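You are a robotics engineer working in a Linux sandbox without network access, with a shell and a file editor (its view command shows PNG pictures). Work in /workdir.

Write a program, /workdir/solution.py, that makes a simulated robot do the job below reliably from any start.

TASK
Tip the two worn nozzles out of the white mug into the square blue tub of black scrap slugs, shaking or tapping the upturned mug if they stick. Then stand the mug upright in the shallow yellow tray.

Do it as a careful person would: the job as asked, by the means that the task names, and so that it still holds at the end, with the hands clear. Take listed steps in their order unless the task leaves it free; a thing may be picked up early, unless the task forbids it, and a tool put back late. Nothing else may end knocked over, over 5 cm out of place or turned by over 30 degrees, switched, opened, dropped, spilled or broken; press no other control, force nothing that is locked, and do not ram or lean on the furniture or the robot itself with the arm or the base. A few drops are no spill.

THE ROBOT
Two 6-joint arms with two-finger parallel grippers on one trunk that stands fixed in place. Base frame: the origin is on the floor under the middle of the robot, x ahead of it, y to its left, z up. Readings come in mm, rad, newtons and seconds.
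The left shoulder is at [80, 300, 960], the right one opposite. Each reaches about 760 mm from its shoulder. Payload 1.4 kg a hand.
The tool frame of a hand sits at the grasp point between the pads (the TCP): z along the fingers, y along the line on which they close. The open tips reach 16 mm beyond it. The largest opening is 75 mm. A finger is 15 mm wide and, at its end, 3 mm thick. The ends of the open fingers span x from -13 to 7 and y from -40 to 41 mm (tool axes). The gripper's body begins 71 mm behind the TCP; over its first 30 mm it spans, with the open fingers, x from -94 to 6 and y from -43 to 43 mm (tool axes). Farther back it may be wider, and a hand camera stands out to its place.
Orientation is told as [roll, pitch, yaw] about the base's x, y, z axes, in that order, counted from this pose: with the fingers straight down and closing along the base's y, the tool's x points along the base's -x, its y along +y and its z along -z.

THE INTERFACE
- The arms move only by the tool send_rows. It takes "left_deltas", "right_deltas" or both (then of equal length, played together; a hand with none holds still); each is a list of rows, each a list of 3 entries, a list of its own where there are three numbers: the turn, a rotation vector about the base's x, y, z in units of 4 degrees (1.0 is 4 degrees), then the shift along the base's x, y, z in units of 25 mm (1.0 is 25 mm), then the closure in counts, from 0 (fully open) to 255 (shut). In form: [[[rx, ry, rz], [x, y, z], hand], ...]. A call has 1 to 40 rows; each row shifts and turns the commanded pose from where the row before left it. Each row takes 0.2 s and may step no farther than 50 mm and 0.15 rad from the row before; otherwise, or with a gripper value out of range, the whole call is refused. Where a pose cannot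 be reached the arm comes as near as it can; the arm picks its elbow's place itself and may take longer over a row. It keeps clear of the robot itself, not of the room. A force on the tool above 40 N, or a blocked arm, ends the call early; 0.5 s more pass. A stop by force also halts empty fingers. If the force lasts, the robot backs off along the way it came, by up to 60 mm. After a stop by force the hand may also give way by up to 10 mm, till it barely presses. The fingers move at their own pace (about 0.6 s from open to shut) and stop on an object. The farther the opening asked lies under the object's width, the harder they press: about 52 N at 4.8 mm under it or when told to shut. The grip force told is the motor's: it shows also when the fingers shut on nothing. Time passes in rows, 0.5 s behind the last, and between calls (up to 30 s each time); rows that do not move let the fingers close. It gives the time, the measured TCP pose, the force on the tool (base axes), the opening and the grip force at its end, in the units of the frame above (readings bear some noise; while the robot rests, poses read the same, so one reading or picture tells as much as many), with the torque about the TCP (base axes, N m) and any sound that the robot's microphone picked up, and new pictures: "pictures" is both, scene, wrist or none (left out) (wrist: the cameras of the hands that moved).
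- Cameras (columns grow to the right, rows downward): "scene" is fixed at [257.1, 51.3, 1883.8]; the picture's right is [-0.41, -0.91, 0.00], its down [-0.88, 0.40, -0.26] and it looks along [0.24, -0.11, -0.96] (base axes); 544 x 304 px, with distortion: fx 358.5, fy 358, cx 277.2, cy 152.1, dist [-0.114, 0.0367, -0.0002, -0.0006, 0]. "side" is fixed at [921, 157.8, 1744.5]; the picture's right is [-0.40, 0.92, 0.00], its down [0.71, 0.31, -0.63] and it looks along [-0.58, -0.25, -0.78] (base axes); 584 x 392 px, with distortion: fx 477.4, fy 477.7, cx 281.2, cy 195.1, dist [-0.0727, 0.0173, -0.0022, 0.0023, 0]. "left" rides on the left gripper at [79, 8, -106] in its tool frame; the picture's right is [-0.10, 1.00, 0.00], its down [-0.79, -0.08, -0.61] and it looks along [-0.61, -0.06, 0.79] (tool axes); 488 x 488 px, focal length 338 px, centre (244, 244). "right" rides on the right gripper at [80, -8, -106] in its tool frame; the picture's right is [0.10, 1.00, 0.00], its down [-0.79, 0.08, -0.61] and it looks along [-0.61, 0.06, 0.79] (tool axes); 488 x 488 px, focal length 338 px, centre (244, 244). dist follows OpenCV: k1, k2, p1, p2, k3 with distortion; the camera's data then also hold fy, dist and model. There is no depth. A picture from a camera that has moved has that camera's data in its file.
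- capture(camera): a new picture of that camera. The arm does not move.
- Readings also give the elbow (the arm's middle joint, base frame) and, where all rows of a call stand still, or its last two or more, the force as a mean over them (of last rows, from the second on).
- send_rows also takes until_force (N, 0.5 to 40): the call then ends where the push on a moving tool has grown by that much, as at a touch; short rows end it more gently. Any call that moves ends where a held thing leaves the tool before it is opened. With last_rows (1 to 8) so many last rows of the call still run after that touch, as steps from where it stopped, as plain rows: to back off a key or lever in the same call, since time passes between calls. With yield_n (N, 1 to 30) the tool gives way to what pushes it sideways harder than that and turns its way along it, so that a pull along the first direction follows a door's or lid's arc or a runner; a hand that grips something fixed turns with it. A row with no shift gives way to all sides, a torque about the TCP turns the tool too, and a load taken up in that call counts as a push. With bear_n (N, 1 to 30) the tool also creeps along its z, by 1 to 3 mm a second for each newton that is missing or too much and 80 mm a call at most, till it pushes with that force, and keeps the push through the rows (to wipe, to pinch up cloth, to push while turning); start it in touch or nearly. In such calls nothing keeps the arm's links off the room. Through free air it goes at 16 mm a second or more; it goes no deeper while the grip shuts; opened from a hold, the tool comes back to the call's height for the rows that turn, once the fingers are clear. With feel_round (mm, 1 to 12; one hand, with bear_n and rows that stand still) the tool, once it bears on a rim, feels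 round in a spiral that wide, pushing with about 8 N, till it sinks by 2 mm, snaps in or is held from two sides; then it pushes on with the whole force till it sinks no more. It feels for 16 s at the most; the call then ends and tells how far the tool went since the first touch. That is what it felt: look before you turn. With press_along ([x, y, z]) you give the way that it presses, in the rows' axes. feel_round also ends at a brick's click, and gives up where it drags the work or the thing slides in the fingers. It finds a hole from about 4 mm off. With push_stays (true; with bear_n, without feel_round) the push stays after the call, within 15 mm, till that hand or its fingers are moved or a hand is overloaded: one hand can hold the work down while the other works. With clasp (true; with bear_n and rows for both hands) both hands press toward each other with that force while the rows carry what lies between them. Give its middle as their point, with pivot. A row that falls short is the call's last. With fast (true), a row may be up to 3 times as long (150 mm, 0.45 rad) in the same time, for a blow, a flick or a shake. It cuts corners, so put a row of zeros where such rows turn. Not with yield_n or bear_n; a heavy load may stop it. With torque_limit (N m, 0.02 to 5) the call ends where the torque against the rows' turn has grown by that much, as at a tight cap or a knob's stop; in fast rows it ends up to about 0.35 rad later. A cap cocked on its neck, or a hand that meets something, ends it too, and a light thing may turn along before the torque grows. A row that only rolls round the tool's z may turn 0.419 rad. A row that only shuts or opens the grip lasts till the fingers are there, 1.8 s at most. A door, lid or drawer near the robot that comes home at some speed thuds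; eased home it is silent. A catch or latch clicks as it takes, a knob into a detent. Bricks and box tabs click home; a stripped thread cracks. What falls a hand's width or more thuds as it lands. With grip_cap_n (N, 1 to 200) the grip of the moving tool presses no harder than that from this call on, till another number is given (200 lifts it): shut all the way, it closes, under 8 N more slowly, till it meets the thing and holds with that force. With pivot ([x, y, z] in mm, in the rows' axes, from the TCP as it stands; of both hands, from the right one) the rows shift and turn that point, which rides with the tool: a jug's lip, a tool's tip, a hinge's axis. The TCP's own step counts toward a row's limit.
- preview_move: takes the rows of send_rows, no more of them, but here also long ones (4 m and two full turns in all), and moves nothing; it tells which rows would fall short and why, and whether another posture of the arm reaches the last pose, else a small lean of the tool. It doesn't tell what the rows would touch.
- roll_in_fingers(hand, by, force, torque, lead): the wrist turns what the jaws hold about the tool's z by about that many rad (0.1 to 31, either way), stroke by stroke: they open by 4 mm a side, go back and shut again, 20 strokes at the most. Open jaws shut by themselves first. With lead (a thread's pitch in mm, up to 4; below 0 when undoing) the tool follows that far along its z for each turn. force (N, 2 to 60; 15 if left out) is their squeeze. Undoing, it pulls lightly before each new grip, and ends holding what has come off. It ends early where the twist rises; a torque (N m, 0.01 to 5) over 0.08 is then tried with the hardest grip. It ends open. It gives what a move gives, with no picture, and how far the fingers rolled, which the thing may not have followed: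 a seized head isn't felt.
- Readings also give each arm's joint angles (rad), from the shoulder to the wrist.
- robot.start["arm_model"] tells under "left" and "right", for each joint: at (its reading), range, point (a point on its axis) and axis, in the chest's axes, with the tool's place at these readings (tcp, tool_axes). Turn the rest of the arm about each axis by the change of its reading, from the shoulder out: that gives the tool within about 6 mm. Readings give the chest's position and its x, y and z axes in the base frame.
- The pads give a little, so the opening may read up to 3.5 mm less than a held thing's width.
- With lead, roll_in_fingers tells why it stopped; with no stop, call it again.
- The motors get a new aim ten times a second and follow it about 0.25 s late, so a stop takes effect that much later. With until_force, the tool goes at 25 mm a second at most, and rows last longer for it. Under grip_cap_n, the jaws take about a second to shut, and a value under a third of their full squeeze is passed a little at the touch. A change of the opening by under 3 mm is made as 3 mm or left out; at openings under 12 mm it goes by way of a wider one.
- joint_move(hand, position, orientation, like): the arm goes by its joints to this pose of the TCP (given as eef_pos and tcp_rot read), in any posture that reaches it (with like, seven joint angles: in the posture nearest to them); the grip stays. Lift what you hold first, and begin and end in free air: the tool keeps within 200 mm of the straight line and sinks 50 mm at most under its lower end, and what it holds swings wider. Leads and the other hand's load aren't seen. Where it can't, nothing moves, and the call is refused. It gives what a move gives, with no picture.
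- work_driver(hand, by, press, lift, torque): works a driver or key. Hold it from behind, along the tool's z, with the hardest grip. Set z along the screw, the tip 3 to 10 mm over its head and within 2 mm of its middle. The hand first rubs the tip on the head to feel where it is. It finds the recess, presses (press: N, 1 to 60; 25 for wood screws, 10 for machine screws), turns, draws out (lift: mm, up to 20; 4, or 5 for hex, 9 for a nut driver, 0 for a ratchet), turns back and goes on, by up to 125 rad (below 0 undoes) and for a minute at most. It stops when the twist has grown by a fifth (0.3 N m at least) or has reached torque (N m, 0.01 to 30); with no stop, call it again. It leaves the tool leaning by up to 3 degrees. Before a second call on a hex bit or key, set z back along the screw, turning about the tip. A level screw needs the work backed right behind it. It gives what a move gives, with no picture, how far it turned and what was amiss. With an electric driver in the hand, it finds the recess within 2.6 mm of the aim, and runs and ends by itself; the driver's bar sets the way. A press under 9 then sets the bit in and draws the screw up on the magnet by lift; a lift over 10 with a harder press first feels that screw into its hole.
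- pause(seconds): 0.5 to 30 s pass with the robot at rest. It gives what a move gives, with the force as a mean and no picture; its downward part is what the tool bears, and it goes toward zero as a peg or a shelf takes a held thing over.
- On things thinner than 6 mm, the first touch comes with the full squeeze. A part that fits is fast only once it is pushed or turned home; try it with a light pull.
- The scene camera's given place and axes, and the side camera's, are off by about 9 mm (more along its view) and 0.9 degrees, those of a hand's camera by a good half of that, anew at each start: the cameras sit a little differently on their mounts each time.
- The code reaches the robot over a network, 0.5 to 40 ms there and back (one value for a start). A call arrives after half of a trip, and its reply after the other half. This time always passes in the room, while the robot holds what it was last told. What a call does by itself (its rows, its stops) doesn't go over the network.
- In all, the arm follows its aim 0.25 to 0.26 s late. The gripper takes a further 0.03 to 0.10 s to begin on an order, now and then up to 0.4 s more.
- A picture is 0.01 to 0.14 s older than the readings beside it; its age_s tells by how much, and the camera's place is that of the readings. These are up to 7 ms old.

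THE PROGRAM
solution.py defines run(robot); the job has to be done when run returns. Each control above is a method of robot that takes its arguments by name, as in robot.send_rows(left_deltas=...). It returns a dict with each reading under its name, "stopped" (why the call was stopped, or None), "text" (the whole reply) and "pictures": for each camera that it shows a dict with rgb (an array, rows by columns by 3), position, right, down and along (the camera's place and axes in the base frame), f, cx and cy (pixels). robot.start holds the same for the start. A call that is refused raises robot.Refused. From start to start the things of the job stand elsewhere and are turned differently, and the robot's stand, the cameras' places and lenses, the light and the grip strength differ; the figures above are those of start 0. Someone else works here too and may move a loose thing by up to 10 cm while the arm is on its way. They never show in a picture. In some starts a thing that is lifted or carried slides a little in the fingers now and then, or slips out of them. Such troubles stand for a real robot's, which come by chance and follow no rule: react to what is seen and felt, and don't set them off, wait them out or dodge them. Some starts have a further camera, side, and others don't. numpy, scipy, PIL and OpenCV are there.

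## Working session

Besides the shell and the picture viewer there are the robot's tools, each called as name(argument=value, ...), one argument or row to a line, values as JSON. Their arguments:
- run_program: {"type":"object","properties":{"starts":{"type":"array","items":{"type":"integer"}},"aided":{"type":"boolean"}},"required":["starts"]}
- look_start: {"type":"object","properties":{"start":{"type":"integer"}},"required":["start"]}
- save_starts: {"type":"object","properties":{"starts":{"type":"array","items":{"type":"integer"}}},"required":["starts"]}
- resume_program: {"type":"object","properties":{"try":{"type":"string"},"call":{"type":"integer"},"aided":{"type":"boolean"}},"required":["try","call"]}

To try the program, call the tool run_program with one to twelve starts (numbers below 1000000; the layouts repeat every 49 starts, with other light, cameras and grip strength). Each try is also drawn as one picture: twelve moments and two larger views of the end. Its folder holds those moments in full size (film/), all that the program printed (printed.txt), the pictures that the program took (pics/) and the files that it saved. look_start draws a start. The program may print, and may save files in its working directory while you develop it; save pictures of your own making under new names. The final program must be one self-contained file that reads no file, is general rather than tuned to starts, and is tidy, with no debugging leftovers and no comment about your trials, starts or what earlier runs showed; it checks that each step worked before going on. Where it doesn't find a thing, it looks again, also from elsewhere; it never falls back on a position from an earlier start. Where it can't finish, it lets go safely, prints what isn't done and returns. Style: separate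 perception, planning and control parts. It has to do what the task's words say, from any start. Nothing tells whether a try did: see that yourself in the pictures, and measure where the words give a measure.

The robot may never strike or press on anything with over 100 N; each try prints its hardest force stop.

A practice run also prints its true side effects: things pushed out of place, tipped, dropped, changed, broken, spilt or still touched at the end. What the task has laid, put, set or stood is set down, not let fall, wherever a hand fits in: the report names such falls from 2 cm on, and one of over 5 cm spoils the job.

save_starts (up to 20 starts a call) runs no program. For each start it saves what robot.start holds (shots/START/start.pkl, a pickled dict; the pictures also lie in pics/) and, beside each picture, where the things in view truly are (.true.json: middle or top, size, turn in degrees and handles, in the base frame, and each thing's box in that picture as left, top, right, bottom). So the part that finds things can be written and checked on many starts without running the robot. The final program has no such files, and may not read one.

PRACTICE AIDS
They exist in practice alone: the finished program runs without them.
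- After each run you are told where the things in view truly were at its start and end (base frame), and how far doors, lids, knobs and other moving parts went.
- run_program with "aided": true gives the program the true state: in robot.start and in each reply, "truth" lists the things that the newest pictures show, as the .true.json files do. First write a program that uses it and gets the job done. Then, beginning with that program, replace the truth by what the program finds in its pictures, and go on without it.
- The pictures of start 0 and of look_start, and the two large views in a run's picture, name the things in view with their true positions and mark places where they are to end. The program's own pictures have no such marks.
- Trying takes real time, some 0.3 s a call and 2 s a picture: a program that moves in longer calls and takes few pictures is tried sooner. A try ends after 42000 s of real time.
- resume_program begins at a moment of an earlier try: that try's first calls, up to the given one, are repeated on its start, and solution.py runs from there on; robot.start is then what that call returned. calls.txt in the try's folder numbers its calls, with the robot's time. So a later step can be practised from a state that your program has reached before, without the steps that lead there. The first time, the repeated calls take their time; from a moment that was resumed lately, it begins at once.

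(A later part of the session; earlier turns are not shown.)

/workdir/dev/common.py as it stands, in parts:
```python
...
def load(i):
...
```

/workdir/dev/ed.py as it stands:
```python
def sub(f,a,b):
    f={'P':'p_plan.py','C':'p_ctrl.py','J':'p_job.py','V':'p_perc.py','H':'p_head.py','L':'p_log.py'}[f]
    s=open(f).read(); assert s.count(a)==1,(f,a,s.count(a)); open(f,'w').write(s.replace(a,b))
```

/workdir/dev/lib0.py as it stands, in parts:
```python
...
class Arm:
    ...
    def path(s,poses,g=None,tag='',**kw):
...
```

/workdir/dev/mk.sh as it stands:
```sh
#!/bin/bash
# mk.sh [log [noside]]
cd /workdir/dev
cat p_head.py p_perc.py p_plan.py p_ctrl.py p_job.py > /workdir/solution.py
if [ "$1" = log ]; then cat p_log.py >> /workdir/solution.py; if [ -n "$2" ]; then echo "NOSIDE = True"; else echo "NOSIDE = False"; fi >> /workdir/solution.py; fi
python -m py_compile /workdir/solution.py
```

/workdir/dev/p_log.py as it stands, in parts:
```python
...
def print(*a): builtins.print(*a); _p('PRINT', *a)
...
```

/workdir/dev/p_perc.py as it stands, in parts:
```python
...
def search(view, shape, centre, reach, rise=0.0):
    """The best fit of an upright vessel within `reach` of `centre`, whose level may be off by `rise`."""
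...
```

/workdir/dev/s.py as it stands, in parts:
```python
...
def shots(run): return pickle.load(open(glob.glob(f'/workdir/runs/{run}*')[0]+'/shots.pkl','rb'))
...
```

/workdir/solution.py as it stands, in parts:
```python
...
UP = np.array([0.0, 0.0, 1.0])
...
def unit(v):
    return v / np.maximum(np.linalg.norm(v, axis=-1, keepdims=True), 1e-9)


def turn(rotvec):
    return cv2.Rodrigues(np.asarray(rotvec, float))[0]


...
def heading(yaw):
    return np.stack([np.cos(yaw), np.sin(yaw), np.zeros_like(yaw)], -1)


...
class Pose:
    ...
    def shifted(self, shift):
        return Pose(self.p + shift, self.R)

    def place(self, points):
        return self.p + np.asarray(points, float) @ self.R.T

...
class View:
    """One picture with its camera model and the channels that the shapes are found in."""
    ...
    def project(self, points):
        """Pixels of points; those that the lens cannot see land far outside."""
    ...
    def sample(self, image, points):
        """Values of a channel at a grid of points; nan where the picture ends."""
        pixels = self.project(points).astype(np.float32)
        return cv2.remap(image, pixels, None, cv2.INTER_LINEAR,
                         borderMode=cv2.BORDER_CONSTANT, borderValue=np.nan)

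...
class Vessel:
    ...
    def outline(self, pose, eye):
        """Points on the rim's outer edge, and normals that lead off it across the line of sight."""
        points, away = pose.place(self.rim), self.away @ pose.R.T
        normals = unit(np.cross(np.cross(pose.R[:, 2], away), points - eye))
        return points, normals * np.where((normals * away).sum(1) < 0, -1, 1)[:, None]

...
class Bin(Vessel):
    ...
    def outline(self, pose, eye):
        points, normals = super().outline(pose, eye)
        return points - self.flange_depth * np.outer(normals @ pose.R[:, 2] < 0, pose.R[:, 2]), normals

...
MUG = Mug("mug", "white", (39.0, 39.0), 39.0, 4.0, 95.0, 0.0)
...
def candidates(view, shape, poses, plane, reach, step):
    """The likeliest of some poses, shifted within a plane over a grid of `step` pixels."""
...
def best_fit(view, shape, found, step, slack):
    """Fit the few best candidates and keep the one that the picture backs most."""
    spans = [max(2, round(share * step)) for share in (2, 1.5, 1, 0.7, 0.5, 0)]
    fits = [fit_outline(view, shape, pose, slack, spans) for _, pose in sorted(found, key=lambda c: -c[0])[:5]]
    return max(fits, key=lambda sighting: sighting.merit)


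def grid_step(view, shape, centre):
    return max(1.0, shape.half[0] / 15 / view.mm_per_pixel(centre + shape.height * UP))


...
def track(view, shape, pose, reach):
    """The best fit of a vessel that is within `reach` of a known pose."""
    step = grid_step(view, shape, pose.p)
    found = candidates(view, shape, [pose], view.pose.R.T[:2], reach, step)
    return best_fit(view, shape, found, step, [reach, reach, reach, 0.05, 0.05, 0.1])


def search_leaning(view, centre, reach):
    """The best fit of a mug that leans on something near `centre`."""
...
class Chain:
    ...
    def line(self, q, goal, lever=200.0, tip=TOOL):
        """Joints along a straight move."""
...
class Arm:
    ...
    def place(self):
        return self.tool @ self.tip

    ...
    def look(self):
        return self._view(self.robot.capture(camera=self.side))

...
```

```bash
cd /workdir/runs; python - <<'E'
import glob,re,numpy as np
S=[];T=[];L=[]
for f in sorted(glob.glob('0[12]*_start*/dbg.txt')+glob.glob('03*_start*/dbg.txt')):
    for l in open(f):
        m=re.search(r'(search|track|search_leaning) left mug (\S+) y\S+ t(\S+) sup(\S+) mer(\S+)',l)
        if m: {'search':S,'track':T,'search_leaning':L}[m[1]].append((float(m[5]),float(m[4]),float(m[3]),f.split('/')[0]))
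for n,A in (('search',S),('track',T),('lean',L)):
    A.sort(); print(n,len(A),np.percentile([a[0] for a in A],[1,5,10,25,50])); print(A[:22])
print(sorted(L)[-20:])
E
ls /workdir/dev; ls /workdir/shots | head -80 | tr '\n' ' '
```

```text
search 234 [0.15 0.19 0.26 0.73 0.93]
[(0.14, 0.17, 1.4, '026_start110'), (0.14, 0.25, 3.1, '024_start81'), (0.15, 0.21, 3.5, '024_start81'), (0.15, 0.22, 1.4, '024_start81'), (0.15, 0.24, 3.2, '024_start81'), (0.16, 0.22, 3.0, '026_start110'), (0.16, 0.26, 8.1, '024_start81'), (0.17, 0.21, 10.2, '026_start110'), (0.17, 0.24, 2.6, '024_start81'), (0.17, 0.26, 6.4, '026_start110'), (0.17, 0.27, 1.9, '024_start81'), (0.19, 0.22, 1.5, '026_start110'), (0.19, 0.22, 2.8, '026_start110'), (0.2, 0.22, 1.3, '026_start110'), (0.2, 0.35, 5.2, '029_start115'), (0.21, 0.27, 2.2, '026_start110'), (0.22, 0.17, 3.2, '026_start110'), (0.22, 0.17, 6.7, '026_start110'), (0.24, 0.21, 4.2, '026_start110'), (0.24, 0.32, 5.3, '026_start110'), (0.25, 0.28, 1.2, '024_start81'), (0.25, 0.31, 2.8, '026_start110')]
track 210 [0.6518 0.7045 0.78   0.85   0.91  ]
[(0.2, 0.27, 1.6, '029_start117'), (0.22, 0.32, 6.8, '029_start112'), (0.65, 0.72, 0.4, '024_start80'), (0.67, 0.71, 0.2, '029_start113'), (0.67, 0.73, 0.3, '024_start80'), (0.68, 0.74, 0.6, '024_start80'), (0.69, 0.73, 0.3, '011_start0'), (0.69, 0.75, 0.2, '022_start14'), (0.69, 0.75, 1.3, '024_start80'), (0.69, 0.78, 0.6, '024_start80'), (0.7, 0.78, 0.2, '012_start2'), (0.71, 0.75, 0.3, '024_start64'), (0.71, 0.75, 0.3, '029_start113'), (0.71, 0.76, 0.2, '024_start64'), (0.71, 0.79, 0.4, '024_start80'), (0.73, 0.77, 0.1, '030_start113'), (0.75, 0.8, 1.4, '024_start80'), (0.76, 0.85, 0.2, '024_start68'), (0.77, 0.81, 0.3, '022_start14'), (0.77, 0.84, 0.2, '024_start80'), (0.78, 0.77, 0.8, '025_start86'),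 (0.78, 0.8, 0.1, '030_start113')]
lean 67 [0.21  0.22  0.236 0.27  0.33 ]
[(0.21, 0.26, 30.3, '026_start110'), (0.21, 0.35, 28.9, '024_start81'), (0.22, 0.26, 26.5, '026_start110'), (0.22, 0.28, 29.2, '026_start110'), (0.22, 0.32, 37.3, '029_start115'), (0.23, 0.27, 30.8, '026_start110'), (0.23, 0.29, 34.9, '026_start110'), (0.24, 0.4, 22.5, '029_start113'), (0.25, 0.35, 27.2, '024_start81'), (0.25, 0.36, 18.7, '024_start81'), (0.26, 0.29, 35.5, '024_start80'), (0.26, 0.32, 18.0, '026_start110'), (0.26, 0.34, 14.9, '026_start110'), (0.26, 0.35, 26.5, '026_start110'), (0.26, 0.35, 26.8, '026_start110'), (0.26, 0.39, 31.4, '024_start81'), (0.27, 0.32, 25.8, '026_start110'), (0.27, 0.35, 13.5, '030_start113'), (0.28, 0.38, 27.2, '024_start81'), (0.3, 0.36, 26.1, '024_start81'), (0.3, 0.37, 31.2, '026_start110'), (0.3, 0.38, 32.0, '026_start110')]
[(0.39, 0.38, 16.7, '024_start81'), (0.39, 0.49, 13.5, '024_start80'), (0.4, 0.37, 9.9, '024_start81'), (0.4, 0.38, 15.4, '024_start81'), (0.41, 0.37, 19.5, '029_start113'), (0.43, 0.54, 30.0, '029_start115'), (0.45, 0.43, 27.0, '022_start38'), (0.52, 0.7, 36.2, '029_start115'), (0.54, 0.54, 17.7, '029_start115'), (0.57, 0.7, 1.8, '024_start80'), (0.59, 0.67, 1.4, '024_start80'), (0.71, 0.79, 0.1, '022_start5'), (0.72, 0.65, 31.8, '029_start115'), (0.77, 0.75, 5.7, '024_start68'), (0.81, 0.66, 26.2, '029_start115'), (0.81, 0.68, 26.5, '029_start115'), (0.81, 0.68, 27.6, '029_start115'), (0.82, 0.69, 25.8, '029_start115'), (0.82, 0.7, 25.5, '029_start115'), (0.9, 0.82, 26.9, '022_start38')]
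a.py
b.py
c.py
cal.pkl
cam.py
common.py
d.py
e.py
e1.py
e2.py
e3.py
e4.py
e5.py
e6.py
e7.py
e8.py
ed.py
ex.sh
f.py
g.py
g.sh
h.py
kin.py
l.sh
lib0.py
m.py
mk.sh
old1
p_ctrl.bak
p_ctrl.py
p_head.py
p_job.bak
p_job.py
p_log.py
p_perc.bak
p_perc.py
p_plan.bak
p_plan.py
quiet.py
s.py
sum.py
t1.py
t10.py
t11.py
t12.py
t13.py
t14.py
t15.py
t16.py
t17.py
t18.py
t19.py
t2.py
t20.py
t21.py
t22.py
t23.py
t24.py
t25.py
t26.py
t27.py
t28.py
t29.py
t3.py
t30.py
t31.py
t32.py
t33.py
t34.py
t35.py
t4.py
t40.py
t5.py
t6.py
t7.py
t8.py
t9.py
v.png
x1.py
x2.py
y1.py
y2.py
y3.py
y4.py
0 1 10 11 12 13 14 15 16 17 18 19 2 20 21 22 23 24 25 26 27 28 29 3 30 31 32 33 34 35 36 37 38 39 4 5 6 7 8 9 
```

```bash
cd /workdir/runs; python - <<'E'
import glob,re,numpy as np
S=[]
for f in sorted(glob.glob('0[12]*_start*/dbg.txt')+glob.glob('03*_start*/dbg.txt')):
    for l in open(f):
        m=re.search(r'search left mug (\S+) y\S+ t(\S+) sup(\S+) mer(\S+)',l)
        if m and 0.3<float(m[4])<0.8: S.append((float(m[4]),float(m[3]),float(m[2]),m[1],f.split('/')[0]))
for s in sorted(S): print(s)
E
ls */shots.pkl | wc -l; nproc
```

```text
(0.31, 0.35, 2.0, '[992,-304,844]', '029_start115')
(0.31, 0.38, 2.7, '[884,-250,869]', '029_start115')
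(0.32, 0.32, 2.7, '[501,-81,840]', '024_start81')
(0.32, 0.38, 0.6, '[1022,-310,845]', '029_start115')
(0.32, 0.39, 2.4, '[899,-264,858]', '029_start115')
(0.32, 0.41, 0.7, '[855,-234,888]', '029_start115')
(0.33, 0.31, 3.3, '[500,-77,843]', '024_start81')
(0.33, 0.31, 3.6, '[498,-75,844]', '024_start81')
(0.33, 0.35, 1.3, '[1126,-211,844]', '029_start115')
(0.37, 0.34, 3.7, '[502,-98,825]', '024_start81')
(0.38, 0.38, 7.8, '[528,-73,846]', '024_start81')
(0.39, 0.39, 3.9, '[501,-96,826]', '024_start81')
(0.4, 0.38, 8.1, '[527,-72,846]', '024_start81')
(0.42, 0.38, 8.9, '[525,-67,850]', '024_start81')
(0.43, 0.38, 7.2, '[529,-78,842]', '024_start81')
(0.44, 0.42, 8.6, '[526,-66,851]', '024_start81')
(0.45, 0.55, 0.5, '[853,-246,886]', '029_start115')
(0.5, 0.54, 2.5, '[610,-154,854]', '022_start38')
(0.54, 0.61, 2.7, '[629,-170,848]', '022_start38')
(0.56, 0.69, 1.8, '[539,275,863]', '024_start80')
(0.59, 0.68, 1.2, '[517,272,866]', '024_start80')
(0.61, 0.72, 0.5, '[536,284,861]', '024_start80')
(0.61, 0.72, 0.8, '[516,275,865]', '024_start80')
(0.68, 0.77, 0.9, '[525,284,863]', '024_start80')
(0.69, 0.76, 2.7, '[527,256,871]', '030_start113')
(0.71, 0.75, 2.9, '[527,256,870]', '029_start113')
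(0.71, 0.79, 0.2, '[561,96,862]', '022_start5')
(0.73, 0.8, 0.8, '[512,162,866]', '024_start80')
(0.73, 0.81, 2.9, '[458,327,854]', '028_start108')
(0.74, 0.84, 2.9, '[458,327,854]', '026_start108')
(0.75, 0.8, 0.4, '[445,93,870]', '029_start113')
(0.78, 0.78, 2.6, '[526,255,869]', '024_start64')
(0.79, 0.74, 0.8, '[444,95,870]', '030_start113')
(0.79, 0.79, 5.5, '[519,234,864]', '024_start68')
(0.79, 0.84, 2.8, '[555,223,851]', '022_start5')
83
2
```

```bash
cd /workdir/dev
cat > t41.py <<'E'
import sys, glob, pickle, numpy as np
sys.path.insert(0,'/workdir')
from solution import *
import solution as S
np.set_printoptions(precision=0, suppress=True, linewidth=200)
part=int(sys.argv[1])
out=[]
for k,f in enumerate(sorted(glob.glob('/workdir/runs/02[2-9]*/shots.pkl')+glob.glob('/workdir/runs/03*/shots.pkl'))):
    if k%2!=part: continue
    for i,s in enumerate(pickle.load(open(f,'rb'))):
        if s['name']!='left' or not s['where'].endswith('locate_mug') or 'mug' not in s['bench']: continue
        v=View('left',s['pic']); v.pose=Pose(*s['tool'])@Pose(*s['mount'])
        raw=cv2.GaussianBlur(s['pic']['rgb'].astype(np.float32),(0,0),0.7).mean(2)
        c=s['bench']['mug'][0]+s['offset']
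        T=[t for t in s['truth'] or [] if t['name']=='mug']
        fit=search(v,MUG,c,140,rise=40)
        def burnt(fit):
            p,n=MUG.outline(fit.pose,v.pose.p); return [float(np.mean(v.sample(raw,(p+3*n)[None])>th)) for th in (230,240,248)]
        if T:
            t=T[0]; tp=np.array(t['centre'])-19*heading(np.radians(t['yaw']))-47.5*UP; err=np.linalg.norm(fit.pose.p-tp); tilt=t['tilt']
        else: err,tilt=999,-1
        out.append((f.split('/')[3],i,err,tilt,fit.merit,burnt(fit)))
        if fit.merit>0.6:
            # the same picture without the mug's opening
            pic=dict(s['pic']); m=np.zeros(raw.shape,np.uint8)
            hull=cv2.convexHull(v.project(fit.pose.place(MUG.rim*[1.15,1.15,1])).astype(np.int32)); cv2.fillPoly(m,[hull],255)
            pic['rgb']=cv2.inpaint(np.ascontiguousarray(pic['rgb']),m,3,cv2.INPAINT_TELEA)
            pose=v.pose; v=View('left',pic); v.pose=pose; raw=cv2.GaussianBlur(pic['rgb'].astype(np.float32),(0,0),0.7).mean(2)
            fit=search(v,MUG,c,140,rise=40); out.append((f.split('/')[3],i,999,-2,fit.merit,burnt(fit)))
pickle.dump(out,open(f'/tmp/t41_{part}.pkl','wb'))
E
for p in 0 1; do OMP_NUM_THREADS=1 python t41.py $p & done; wait
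python - <<'E'
import pickle,numpy as np
o=pickle.load(open('/tmp/t41_0.pkl','rb'))+pickle.load(open('/tmp/t41_1.pkl','rb'))
tr=[x for x in o if x[2]<60 and 0<=x[3]<10]; fa=[x for x in o if x not in tr]
print(len(tr),len(fa))
for x in sorted(tr,key=lambda x:x[4])[:16]: print('T',x[0],x[1],round(x[2]),round(x[4],2),np.round(x[5],2))
for x in sorted(fa,key=lambda x:-x[4]/max(1-x[5][1],0.7))[:16]: print('F',x[0],x[1],round(x[2]),x[3],round(x[4],2),np.round(x[5],2))
E
```

```text
166 214
T 024_start80 25 12 0.56 [0.31 0.23 0.21]
T 024_start80 5 9 0.59 [0.33 0.29 0.25]
T 024_start80 23 8 0.61 [0.28 0.26 0.21]
T 024_start80 3 7 0.61 [0.26 0.25 0.22]
T 024_start80 15 10 0.68 [0.23 0.18 0.14]
T 030_start113 6 13 0.69 [0.19 0.17 0.16]
T 022_start5 29 11 0.7 [0.16 0.12 0.08]
T 029_start113 3 12 0.71 [0.17 0.14 0.12]
T 024_start80 39 8 0.73 [0.2  0.15 0.11]
T 028_start108 5 18 0.73 [0.11 0.02 0.  ]
T 026_start108 5 19 0.74 [0.12 0.   0.  ]
T 029_start113 23 16 0.75 [0.12 0.11 0.08]
T 024_start64 3 11 0.78 [0.04 0.   0.  ]
T 022_start5 5 18 0.78 [0.12 0.07 0.05]
T 030_start113 26 19 0.79 [0.03 0.02 0.  ]
T 024_start68 3 16 0.79 [0. 0. 0.]
F 022_start38 21 26 34 0.54 [0. 0. 0.]
F 022_start38 24 36 34 0.51 [0. 0. 0.]
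F 029_start115 10 507 0 0.45 [0. 0. 0.]
F 024_start81 23 209 89 0.44 [0. 0. 0.]
F 024_start81 47 220 89 0.43 [0. 0. 0.]
F 024_start81 35 209 89 0.42 [0. 0. 0.]
F 024_start81 53 215 89 0.4 [0. 0. 0.]
F 024_start81 29 230 89 0.39 [0. 0. 0.]
F 024_start81 41 215 89 0.38 [0. 0. 0.]
F 028_start105 29 999 -2 0.37 [0. 0. 0.]
F 023_start36 39 999 -2 0.37 [0. 0. 0.]
F 024_start81 17 232 89 0.37 [0. 0. 0.]
F 025_start99 3 999 -2 0.37 [0. 0. 0.]
F 029_start112 17 999 -2 0.37 [0. 0. 0.]
F 023_start36 14 999 -2 0.36 [0. 0. 0.]
F 023_start24 5 999 -2 0.36 [0. 0. 0.]
```

```bash
cd /workdir/dev; mkdir -p old2; cp p_*.py old2/; cat > /tmp/edit.py <<'E'
from ed import sub
sub('V','''def search_leaning(view, centre, reach):
    """The best fit of a mug that leans on something near `centre`."""
    step = 1.5 * grid_step(view, MUG, centre)
    turns = [turn(tilt * heading(way)) for tilt in (0.25, 0.45, 0.65) for way in np.arange(0, 6.2, np.pi / 5)]
    poses = [Pose(centre + (MUG.height + 5) * UP - MUG.height * R[:, 2], R) for R in turns]
    found = candidates(view, MUG, poses, np.eye(3)[:2], reach, step)
    return best_fit(view, MUG, found, step, [30, 30, 20, 0.2, 0.2, 0.01])
''','''def despite_glare(view, fit):
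    """A fit of the mug, judged by that part of its rim where the picture is not burnt out."""
    points, normals = MUG.outline(fit.pose, view.pose.p)
    burnt = np.mean(view.sample(view.channel["white"], (points + 3 * normals)[None]) > GLARE)
    return replace(fit, merit=fit.merit / max(1 - burnt, 0.65))


def opens_to(view, mug):
    """Whether the mug's rim shows as a ring; seen edge-on it would fit any bright line."""
    return mug.R[:, 2] @ unit(view.pose.p - mug.place(MUG.height * UP)) > 0.25


def search_mug(view, centre, reach):
    """The best fit of the mug near `centre` in a hand's picture; it may be leaning on something."""
    upright = despite_glare(view, search(view, MUG, centre, reach, rise=40))
    if upright.merit > 0.8 and upright.pose.tilt < UPRIGHT:
        return upright
    step = 1.5 * grid_step(view, MUG, centre)
    turns = [turn(tilt * heading(way)) for tilt in (0.25, 0.45, 0.65) for way in np.arange(0, 6.2, np.pi / 5)]
    poses = [Pose(centre + (MUG.height + 5) * UP - MUG.height * R[:, 2], R) for R in turns]
    found = [(score, pose) for start in poses
             for score, pose in candidates(view, MUG, [start], np.eye(3)[:2], reach, step) if opens_to(view, pose)]
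    leaning = despite_glare(view, best_fit(view, MUG, found, step, [30, 30, 20, 0.2, 0.2, 0.01]))
    return leaning if leaning.merit > upright.merit and opens_to(view, leaning.pose) else upright
''')
sub('H','from dataclasses import dataclass','from dataclasses import dataclass, replace')
sub('P','''UPRIGHT = np.radians(10)  # a mug tilted by less stands, or comes to stand when it is let go
''','')
sub('V','''SURE, LIKELY = 0.62, 0.4  # merit of a fit that proves a thing anywhere, and one that is expected near by
''','''GLARE = 230  # brightness from which on a picture is burnt out
SURE, LIKELY = 0.62, 0.4  # merit of a fit that proves a thing anywhere, and one that is expected near by
UPRIGHT = np.radians(10)  # a mug tilted by less stands, or comes to stand when it is let go
''')
sub('J','''            mug = search(view, MUG, things[MUG].p, 140, rise=40)
            if mug.merit < 0.8 or mug.pose.tilt > UPRIGHT:
                mug = max(mug, search_leaning(view, things[MUG].p, 140), key=lambda fit: fit.merit)
''','''            mug = search_mug(view, things[MUG].p, 140)
''')
sub('J','''        fit = track(self.arm.look(), MUG, mug, 35)
''','''        view = self.arm.look()
        fit = despite_glare(view, track(view, MUG, mug, 35))
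''')
E
PYTHONPATH=. python /tmp/edit.py; sed -i "s/^_wrap('search_leaning'.*/_wrap('search_mug', lambda r, v, *a: _fit(r, v, MUG))/" p_log.py; ./mk.sh
cat > t42.py <<'E'
import sys, glob, pickle, time, numpy as np
sys.path.insert(0,'/workdir')
from solution import *
np.set_printoptions(precision=0, suppress=True, linewidth=200)
part=int(sys.argv[1]); out=[]
for k,f in enumerate(sorted(glob.glob('/workdir/runs/02[2-9]*/shots.pkl')+glob.glob('/workdir/runs/03*/shots.pkl'))):
    if k%2!=part: continue
    for i,s in enumerate(pickle.load(open(f,'rb'))):
        if not s['where'].endswith('locate_mug') or 'mug' not in s['bench']: continue
        v=View(s['name'],s['pic'])
        T=[t for t in s['truth'] or [] if t['name']=='mug']
        t0=time.process_time()
        if s['name']=='left':
            v.pose=Pose(*s['tool'])@Pose(*s['mount']); fit=search_mug(v,s['bench']['mug'][0]+s['offset'],140); m0=0
        else:
            if s['name'] not in s['shifts']: continue
            v.pose=v.pose.shifted(s['shifts'][s['name']]); fit=search(v,MUG,s['bench']['mug'][0],140); m0=fit.merit; fit=despite_glare(v,fit)
        if T:
            t=T[0]; tp=np.array(t['centre'])-19*heading(np.radians(t['yaw']))-47.5*UP; err=np.linalg.norm(fit.pose.p-tp); tilt=t['tilt']
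        else: err,tilt=999,-1
        out.append((f.split('/')[3],i,s['name'],round(err),tilt,round(np.degrees(fit.pose.tilt)),round(fit.merit,2),round(m0,2),round(time.process_time()-t0,1)))
pickle.dump(out,open(f'/tmp/t42_{part}.pkl','wb'))
E
for p in 0 1; do OMP_NUM_THREADS=1 python t42.py $p & done; wait
python - <<'E'
import pickle,numpy as np
o=pickle.load(open('/tmp/t42_0.pkl','rb'))+pickle.load(open('/tmp/t42_1.pkl','rb'))
for nm in (('left',),('scene','side')):
    a=[x for x in o if x[2] in nm]
    tr=[x for x in a if x[3]<50 and 0<=x[4]<60]; fa=[x for x in a if x not in tr]
    print(nm,len(tr),len(fa),max(x[-1] for x in a))
    for x in sorted(tr,key=lambda x:x[6])[:8]: print('T',*x)
    for x in tr:
        if x[4]>8 and nm==('left',): print('L',*x)
    for x in sorted(fa,key=lambda x:-x[6])[:10]: print('F',*x)
E
```

```text
('left',) 168 48 2.7
T 022_start38 21 left 49 34 42 0.56 0 2.5
T 024_start68 3 left 16 0 6 0.79 0 2.6
T 030_start113 26 left 19 0 1 0.81 0 0.7
T 024_start64 3 left 11 0 3 0.81 0 0.6
T 024_start80 25 left 12 0 2 0.82 0 0.7
T 028_start108 5 left 18 0 3 0.82 0 0.7
T 024_start80 3 left 7 0 1 0.83 0 0.7
T 022_start5 29 left 11 0 0 0.84 0 0.6
L 022_start38 21 left 49 34 42 0.56 0 2.5
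L 022_start38 24 left 11 34 27 0.91 0 2.4
F 029_start115 10 left 507 0 0 0.45 0 2.6
F 024_start81 23 left 209 89 9 0.44 0 2.5
F 024_start81 47 left 220 89 7 0.43 0 2.4
F 024_start81 35 left 209 89 9 0.42 0 2.5
F 024_start81 29 left 235 89 15 0.4 0 2.5
F 024_start81 33 left 210 89 17 0.4 0 2.4
F 024_start81 53 left 215 89 8 0.4 0 2.4
F 024_start81 21 left 185 89 19 0.39 0 2.5
F 024_start81 41 left 199 89 31 0.39 0 2.5
F 024_start81 17 left 232 89 4 0.37 0 2.5
('scene', 'side') 232 79 0.2
T 023_start36 41 side 38 0 0 0.27 0.27 0.1
T 022_start38 23 side 35 34 0 0.27 0.27 0.1
T 022_start38 26 side 35 34 0 0.27 0.27 0.1
T 024_start67 12 scene 14 0 0 0.31 0.3 0.1
T 022_start5 6 scene 26 0 0 0.32 0.32 0.1
T 025_start98 23 scene 49 0 0 0.34 0.34 0.1
T 023_start25 6 scene 33 0 0 0.35 0.35 0.1
T 024_start75 4 scene 11 0 0 0.35 0.34 0.1
F 022_start38 22 scene 55 34 0 0.76 0.76 0.1
F 022_start38 25 scene 55 34 0 0.75 0.75 0.1
F 023_start17 31 side 126 0 0 0.45 0.45 0.1
F 026_start110 83 side 237 68 0 0.4 0.4 0.1
F 026_start110 112 scene 235 68 0 0.39 0.39 0.1
F 026_start110 121 scene 235 68 0 0.39 0.39 0.1
F 022_start38 6 scene 152 0 0 0.39 0.36 0.1
F 023_start38 6 scene 152 0 0 0.39 0.37 0.1
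F 026_start110 85 scene 236 68 0 0.38 0.38 0.1
F 026_start110 94 scene 236 68 0 0.37 0.37 0.1
```

```bash
cd /workdir/dev; cat > /tmp/edit.py <<'E'
from ed import sub
glare='''def despite_glare(view, fit):
    """A fit of the mug, judged by that part of its rim where the picture is not burnt out."""
    points, normals = MUG.outline(fit.pose, view.pose.p)
    burnt = np.mean(view.sample(view.channel["white"], (points + 3 * normals)[None]) > GLARE)
    return replace(fit, merit=fit.merit / max(1 - burnt, 0.65))


'''
sub('V',glare,'')
sub('V','def grid_step(', glare+'def grid_step(')
sub('V','''    return best_fit(view, shape, found, step, [30, 30, max(rise, 0.3), lean, lean, 0.2])
''','''    fit = best_fit(view, shape, found, step, [30, 30, max(rise, 0.3), lean, lean, 0.2])
    return despite_glare(view, fit) if shape is MUG else fit
''')
sub('V','upright = despite_glare(view, search(view, MUG, centre, reach, rise=40))','upright = search(view, MUG, centre, reach, rise=40)')
E
PYTHONPATH=. python /tmp/edit.py; ./mk.sh log; cat sum.py | head -40; cat t25.py | head -30
```

```text
import sys,glob,re,pickle
for d in sorted(sum((glob.glob(f'/workdir/runs/{r}*') for r in sys.argv[1:]),[])):
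    L=open(d+'/dbg.txt').read().split('\n'); o=[]; last=None
    for l in L:
        if m:=re.search(r'plan_pinch pitch (\d+).* t(\d+)',l): o.append(f'P{m[1]}'+(f'/t{m[2]}' if int(m[2])>4 else '')); last=None
        if m:=re.search(r'find_held depth (-?\d+).*rot \[-?\d+,(-?\d+),.*mer([\d.]+)',l):
            k=(int(m[1]),int(m[2]))
            if float(m[3])<.7: o.append(f'?{k[0]},{k[1]}m{m[3]}')
            elif not last or abs(k[0]-last[0])+abs(k[1]-last[1])>2: o.append(f'{k[0]},{k[1]}'); last=k
        if 'plan_pour' in l and (not o or o[-1]!='|'): o.append('|')
        if m:=re.search(r'count_nozzles (\d).*area (\d+)',l): o.append(f'N{m[1]}')
        if l.startswith('PRINT') and 'Done' not in l: o.append('<'+l[6:].replace('Starting afresh: ','').replace('the left arm did not finish a move: ','')[:62]+'>')
        if 'Error' in l: o.append(l)
        if 'search_leaning' in l: o.append('lean')
        if 'out of reach' in l and 'PRINT' not in l: o.append('short')
    print(d.split('/')[-1],' '.join(o))
import sys,glob,pickle,importlib.util,numpy as np,re
from multiprocessing import Pool
np.set_printoptions(linewidth=200,suppress=True)
def one(d):
    src=open(d+'/solution.py').read().split('# ---- practice only')[0]; import types
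    M=types.ModuleType('m'); sys.modules['m']=M; exec(src,M.__dict__)
    S=pickle.load(open(d+'/shots.pkl','rb'))
    st=pickle.load(open('/workdir/shots/0/start.pkl','rb'))
    k=[i for i,s in enumerate(S) if s['where'].startswith('pour')]
    c=[i for i,s in enumerate(S) if s['where'].startswith('count')]
    if not c: return d+' none'
    k=[i for i in k if i<c[0] and S[i]['where']=='pour>moved'][-1]; s=S[k]
    things={sh:M.Pose(*s['bench'][sh.name]).shifted(s['offset']) for sh in (M.TUB,M.TRAY)}
    g=M.Ground(things[M.TUB].p[2],things); ch=M.Chain(st,'left'); held=M.Pose(*s['held'])
    path=M.plan_pour(ch,g,held); o=d.split('/')[-1].replace('_start','_')
    if path is None: return o+' nopath'
    tub=things[M.TUB]
    for q in path:
        m=ch.tool(q)@held; t=np.degrees(m.tilt)
        if abs(t-100)<2.5 or abs(t-110)<2.5:
            lip,way=M.lip_of(m); o+=f" |t{t:.0f} h{lip[2]-g.level-70:3.0f} al{(lip-tub.p)@way:3.0f} dir{np.degrees(np.arctan2(way[1],way[0]))%360:.0f}"
    o+=f" last{t:.0f}"
    side=np.cross([0,0,1],way); N={}
    for i in c[:4]:
        T=S[i]['truth'] or []; tb=[t for t in T if t['name']=='slug tub']; n=[t for t in T if t['name']=='flush nozzle']
        if tb and len(n)>len(N): N=[np.array(t['centre'])-tb[0]['centre'] for t in n]
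    o+=' noz '+' '.join(f"({v@way:.0f},{v@side:.0f})" for v in N)
    e=re.findall(r'POUR err (\[.*?\])',open(d+'/dbg.txt').read())
    if len(e)>1: v=np.array(eval(e[1])); o+=f" err({v@way:.0f},{v@side:.0f},{v[2]})"
    return o
```

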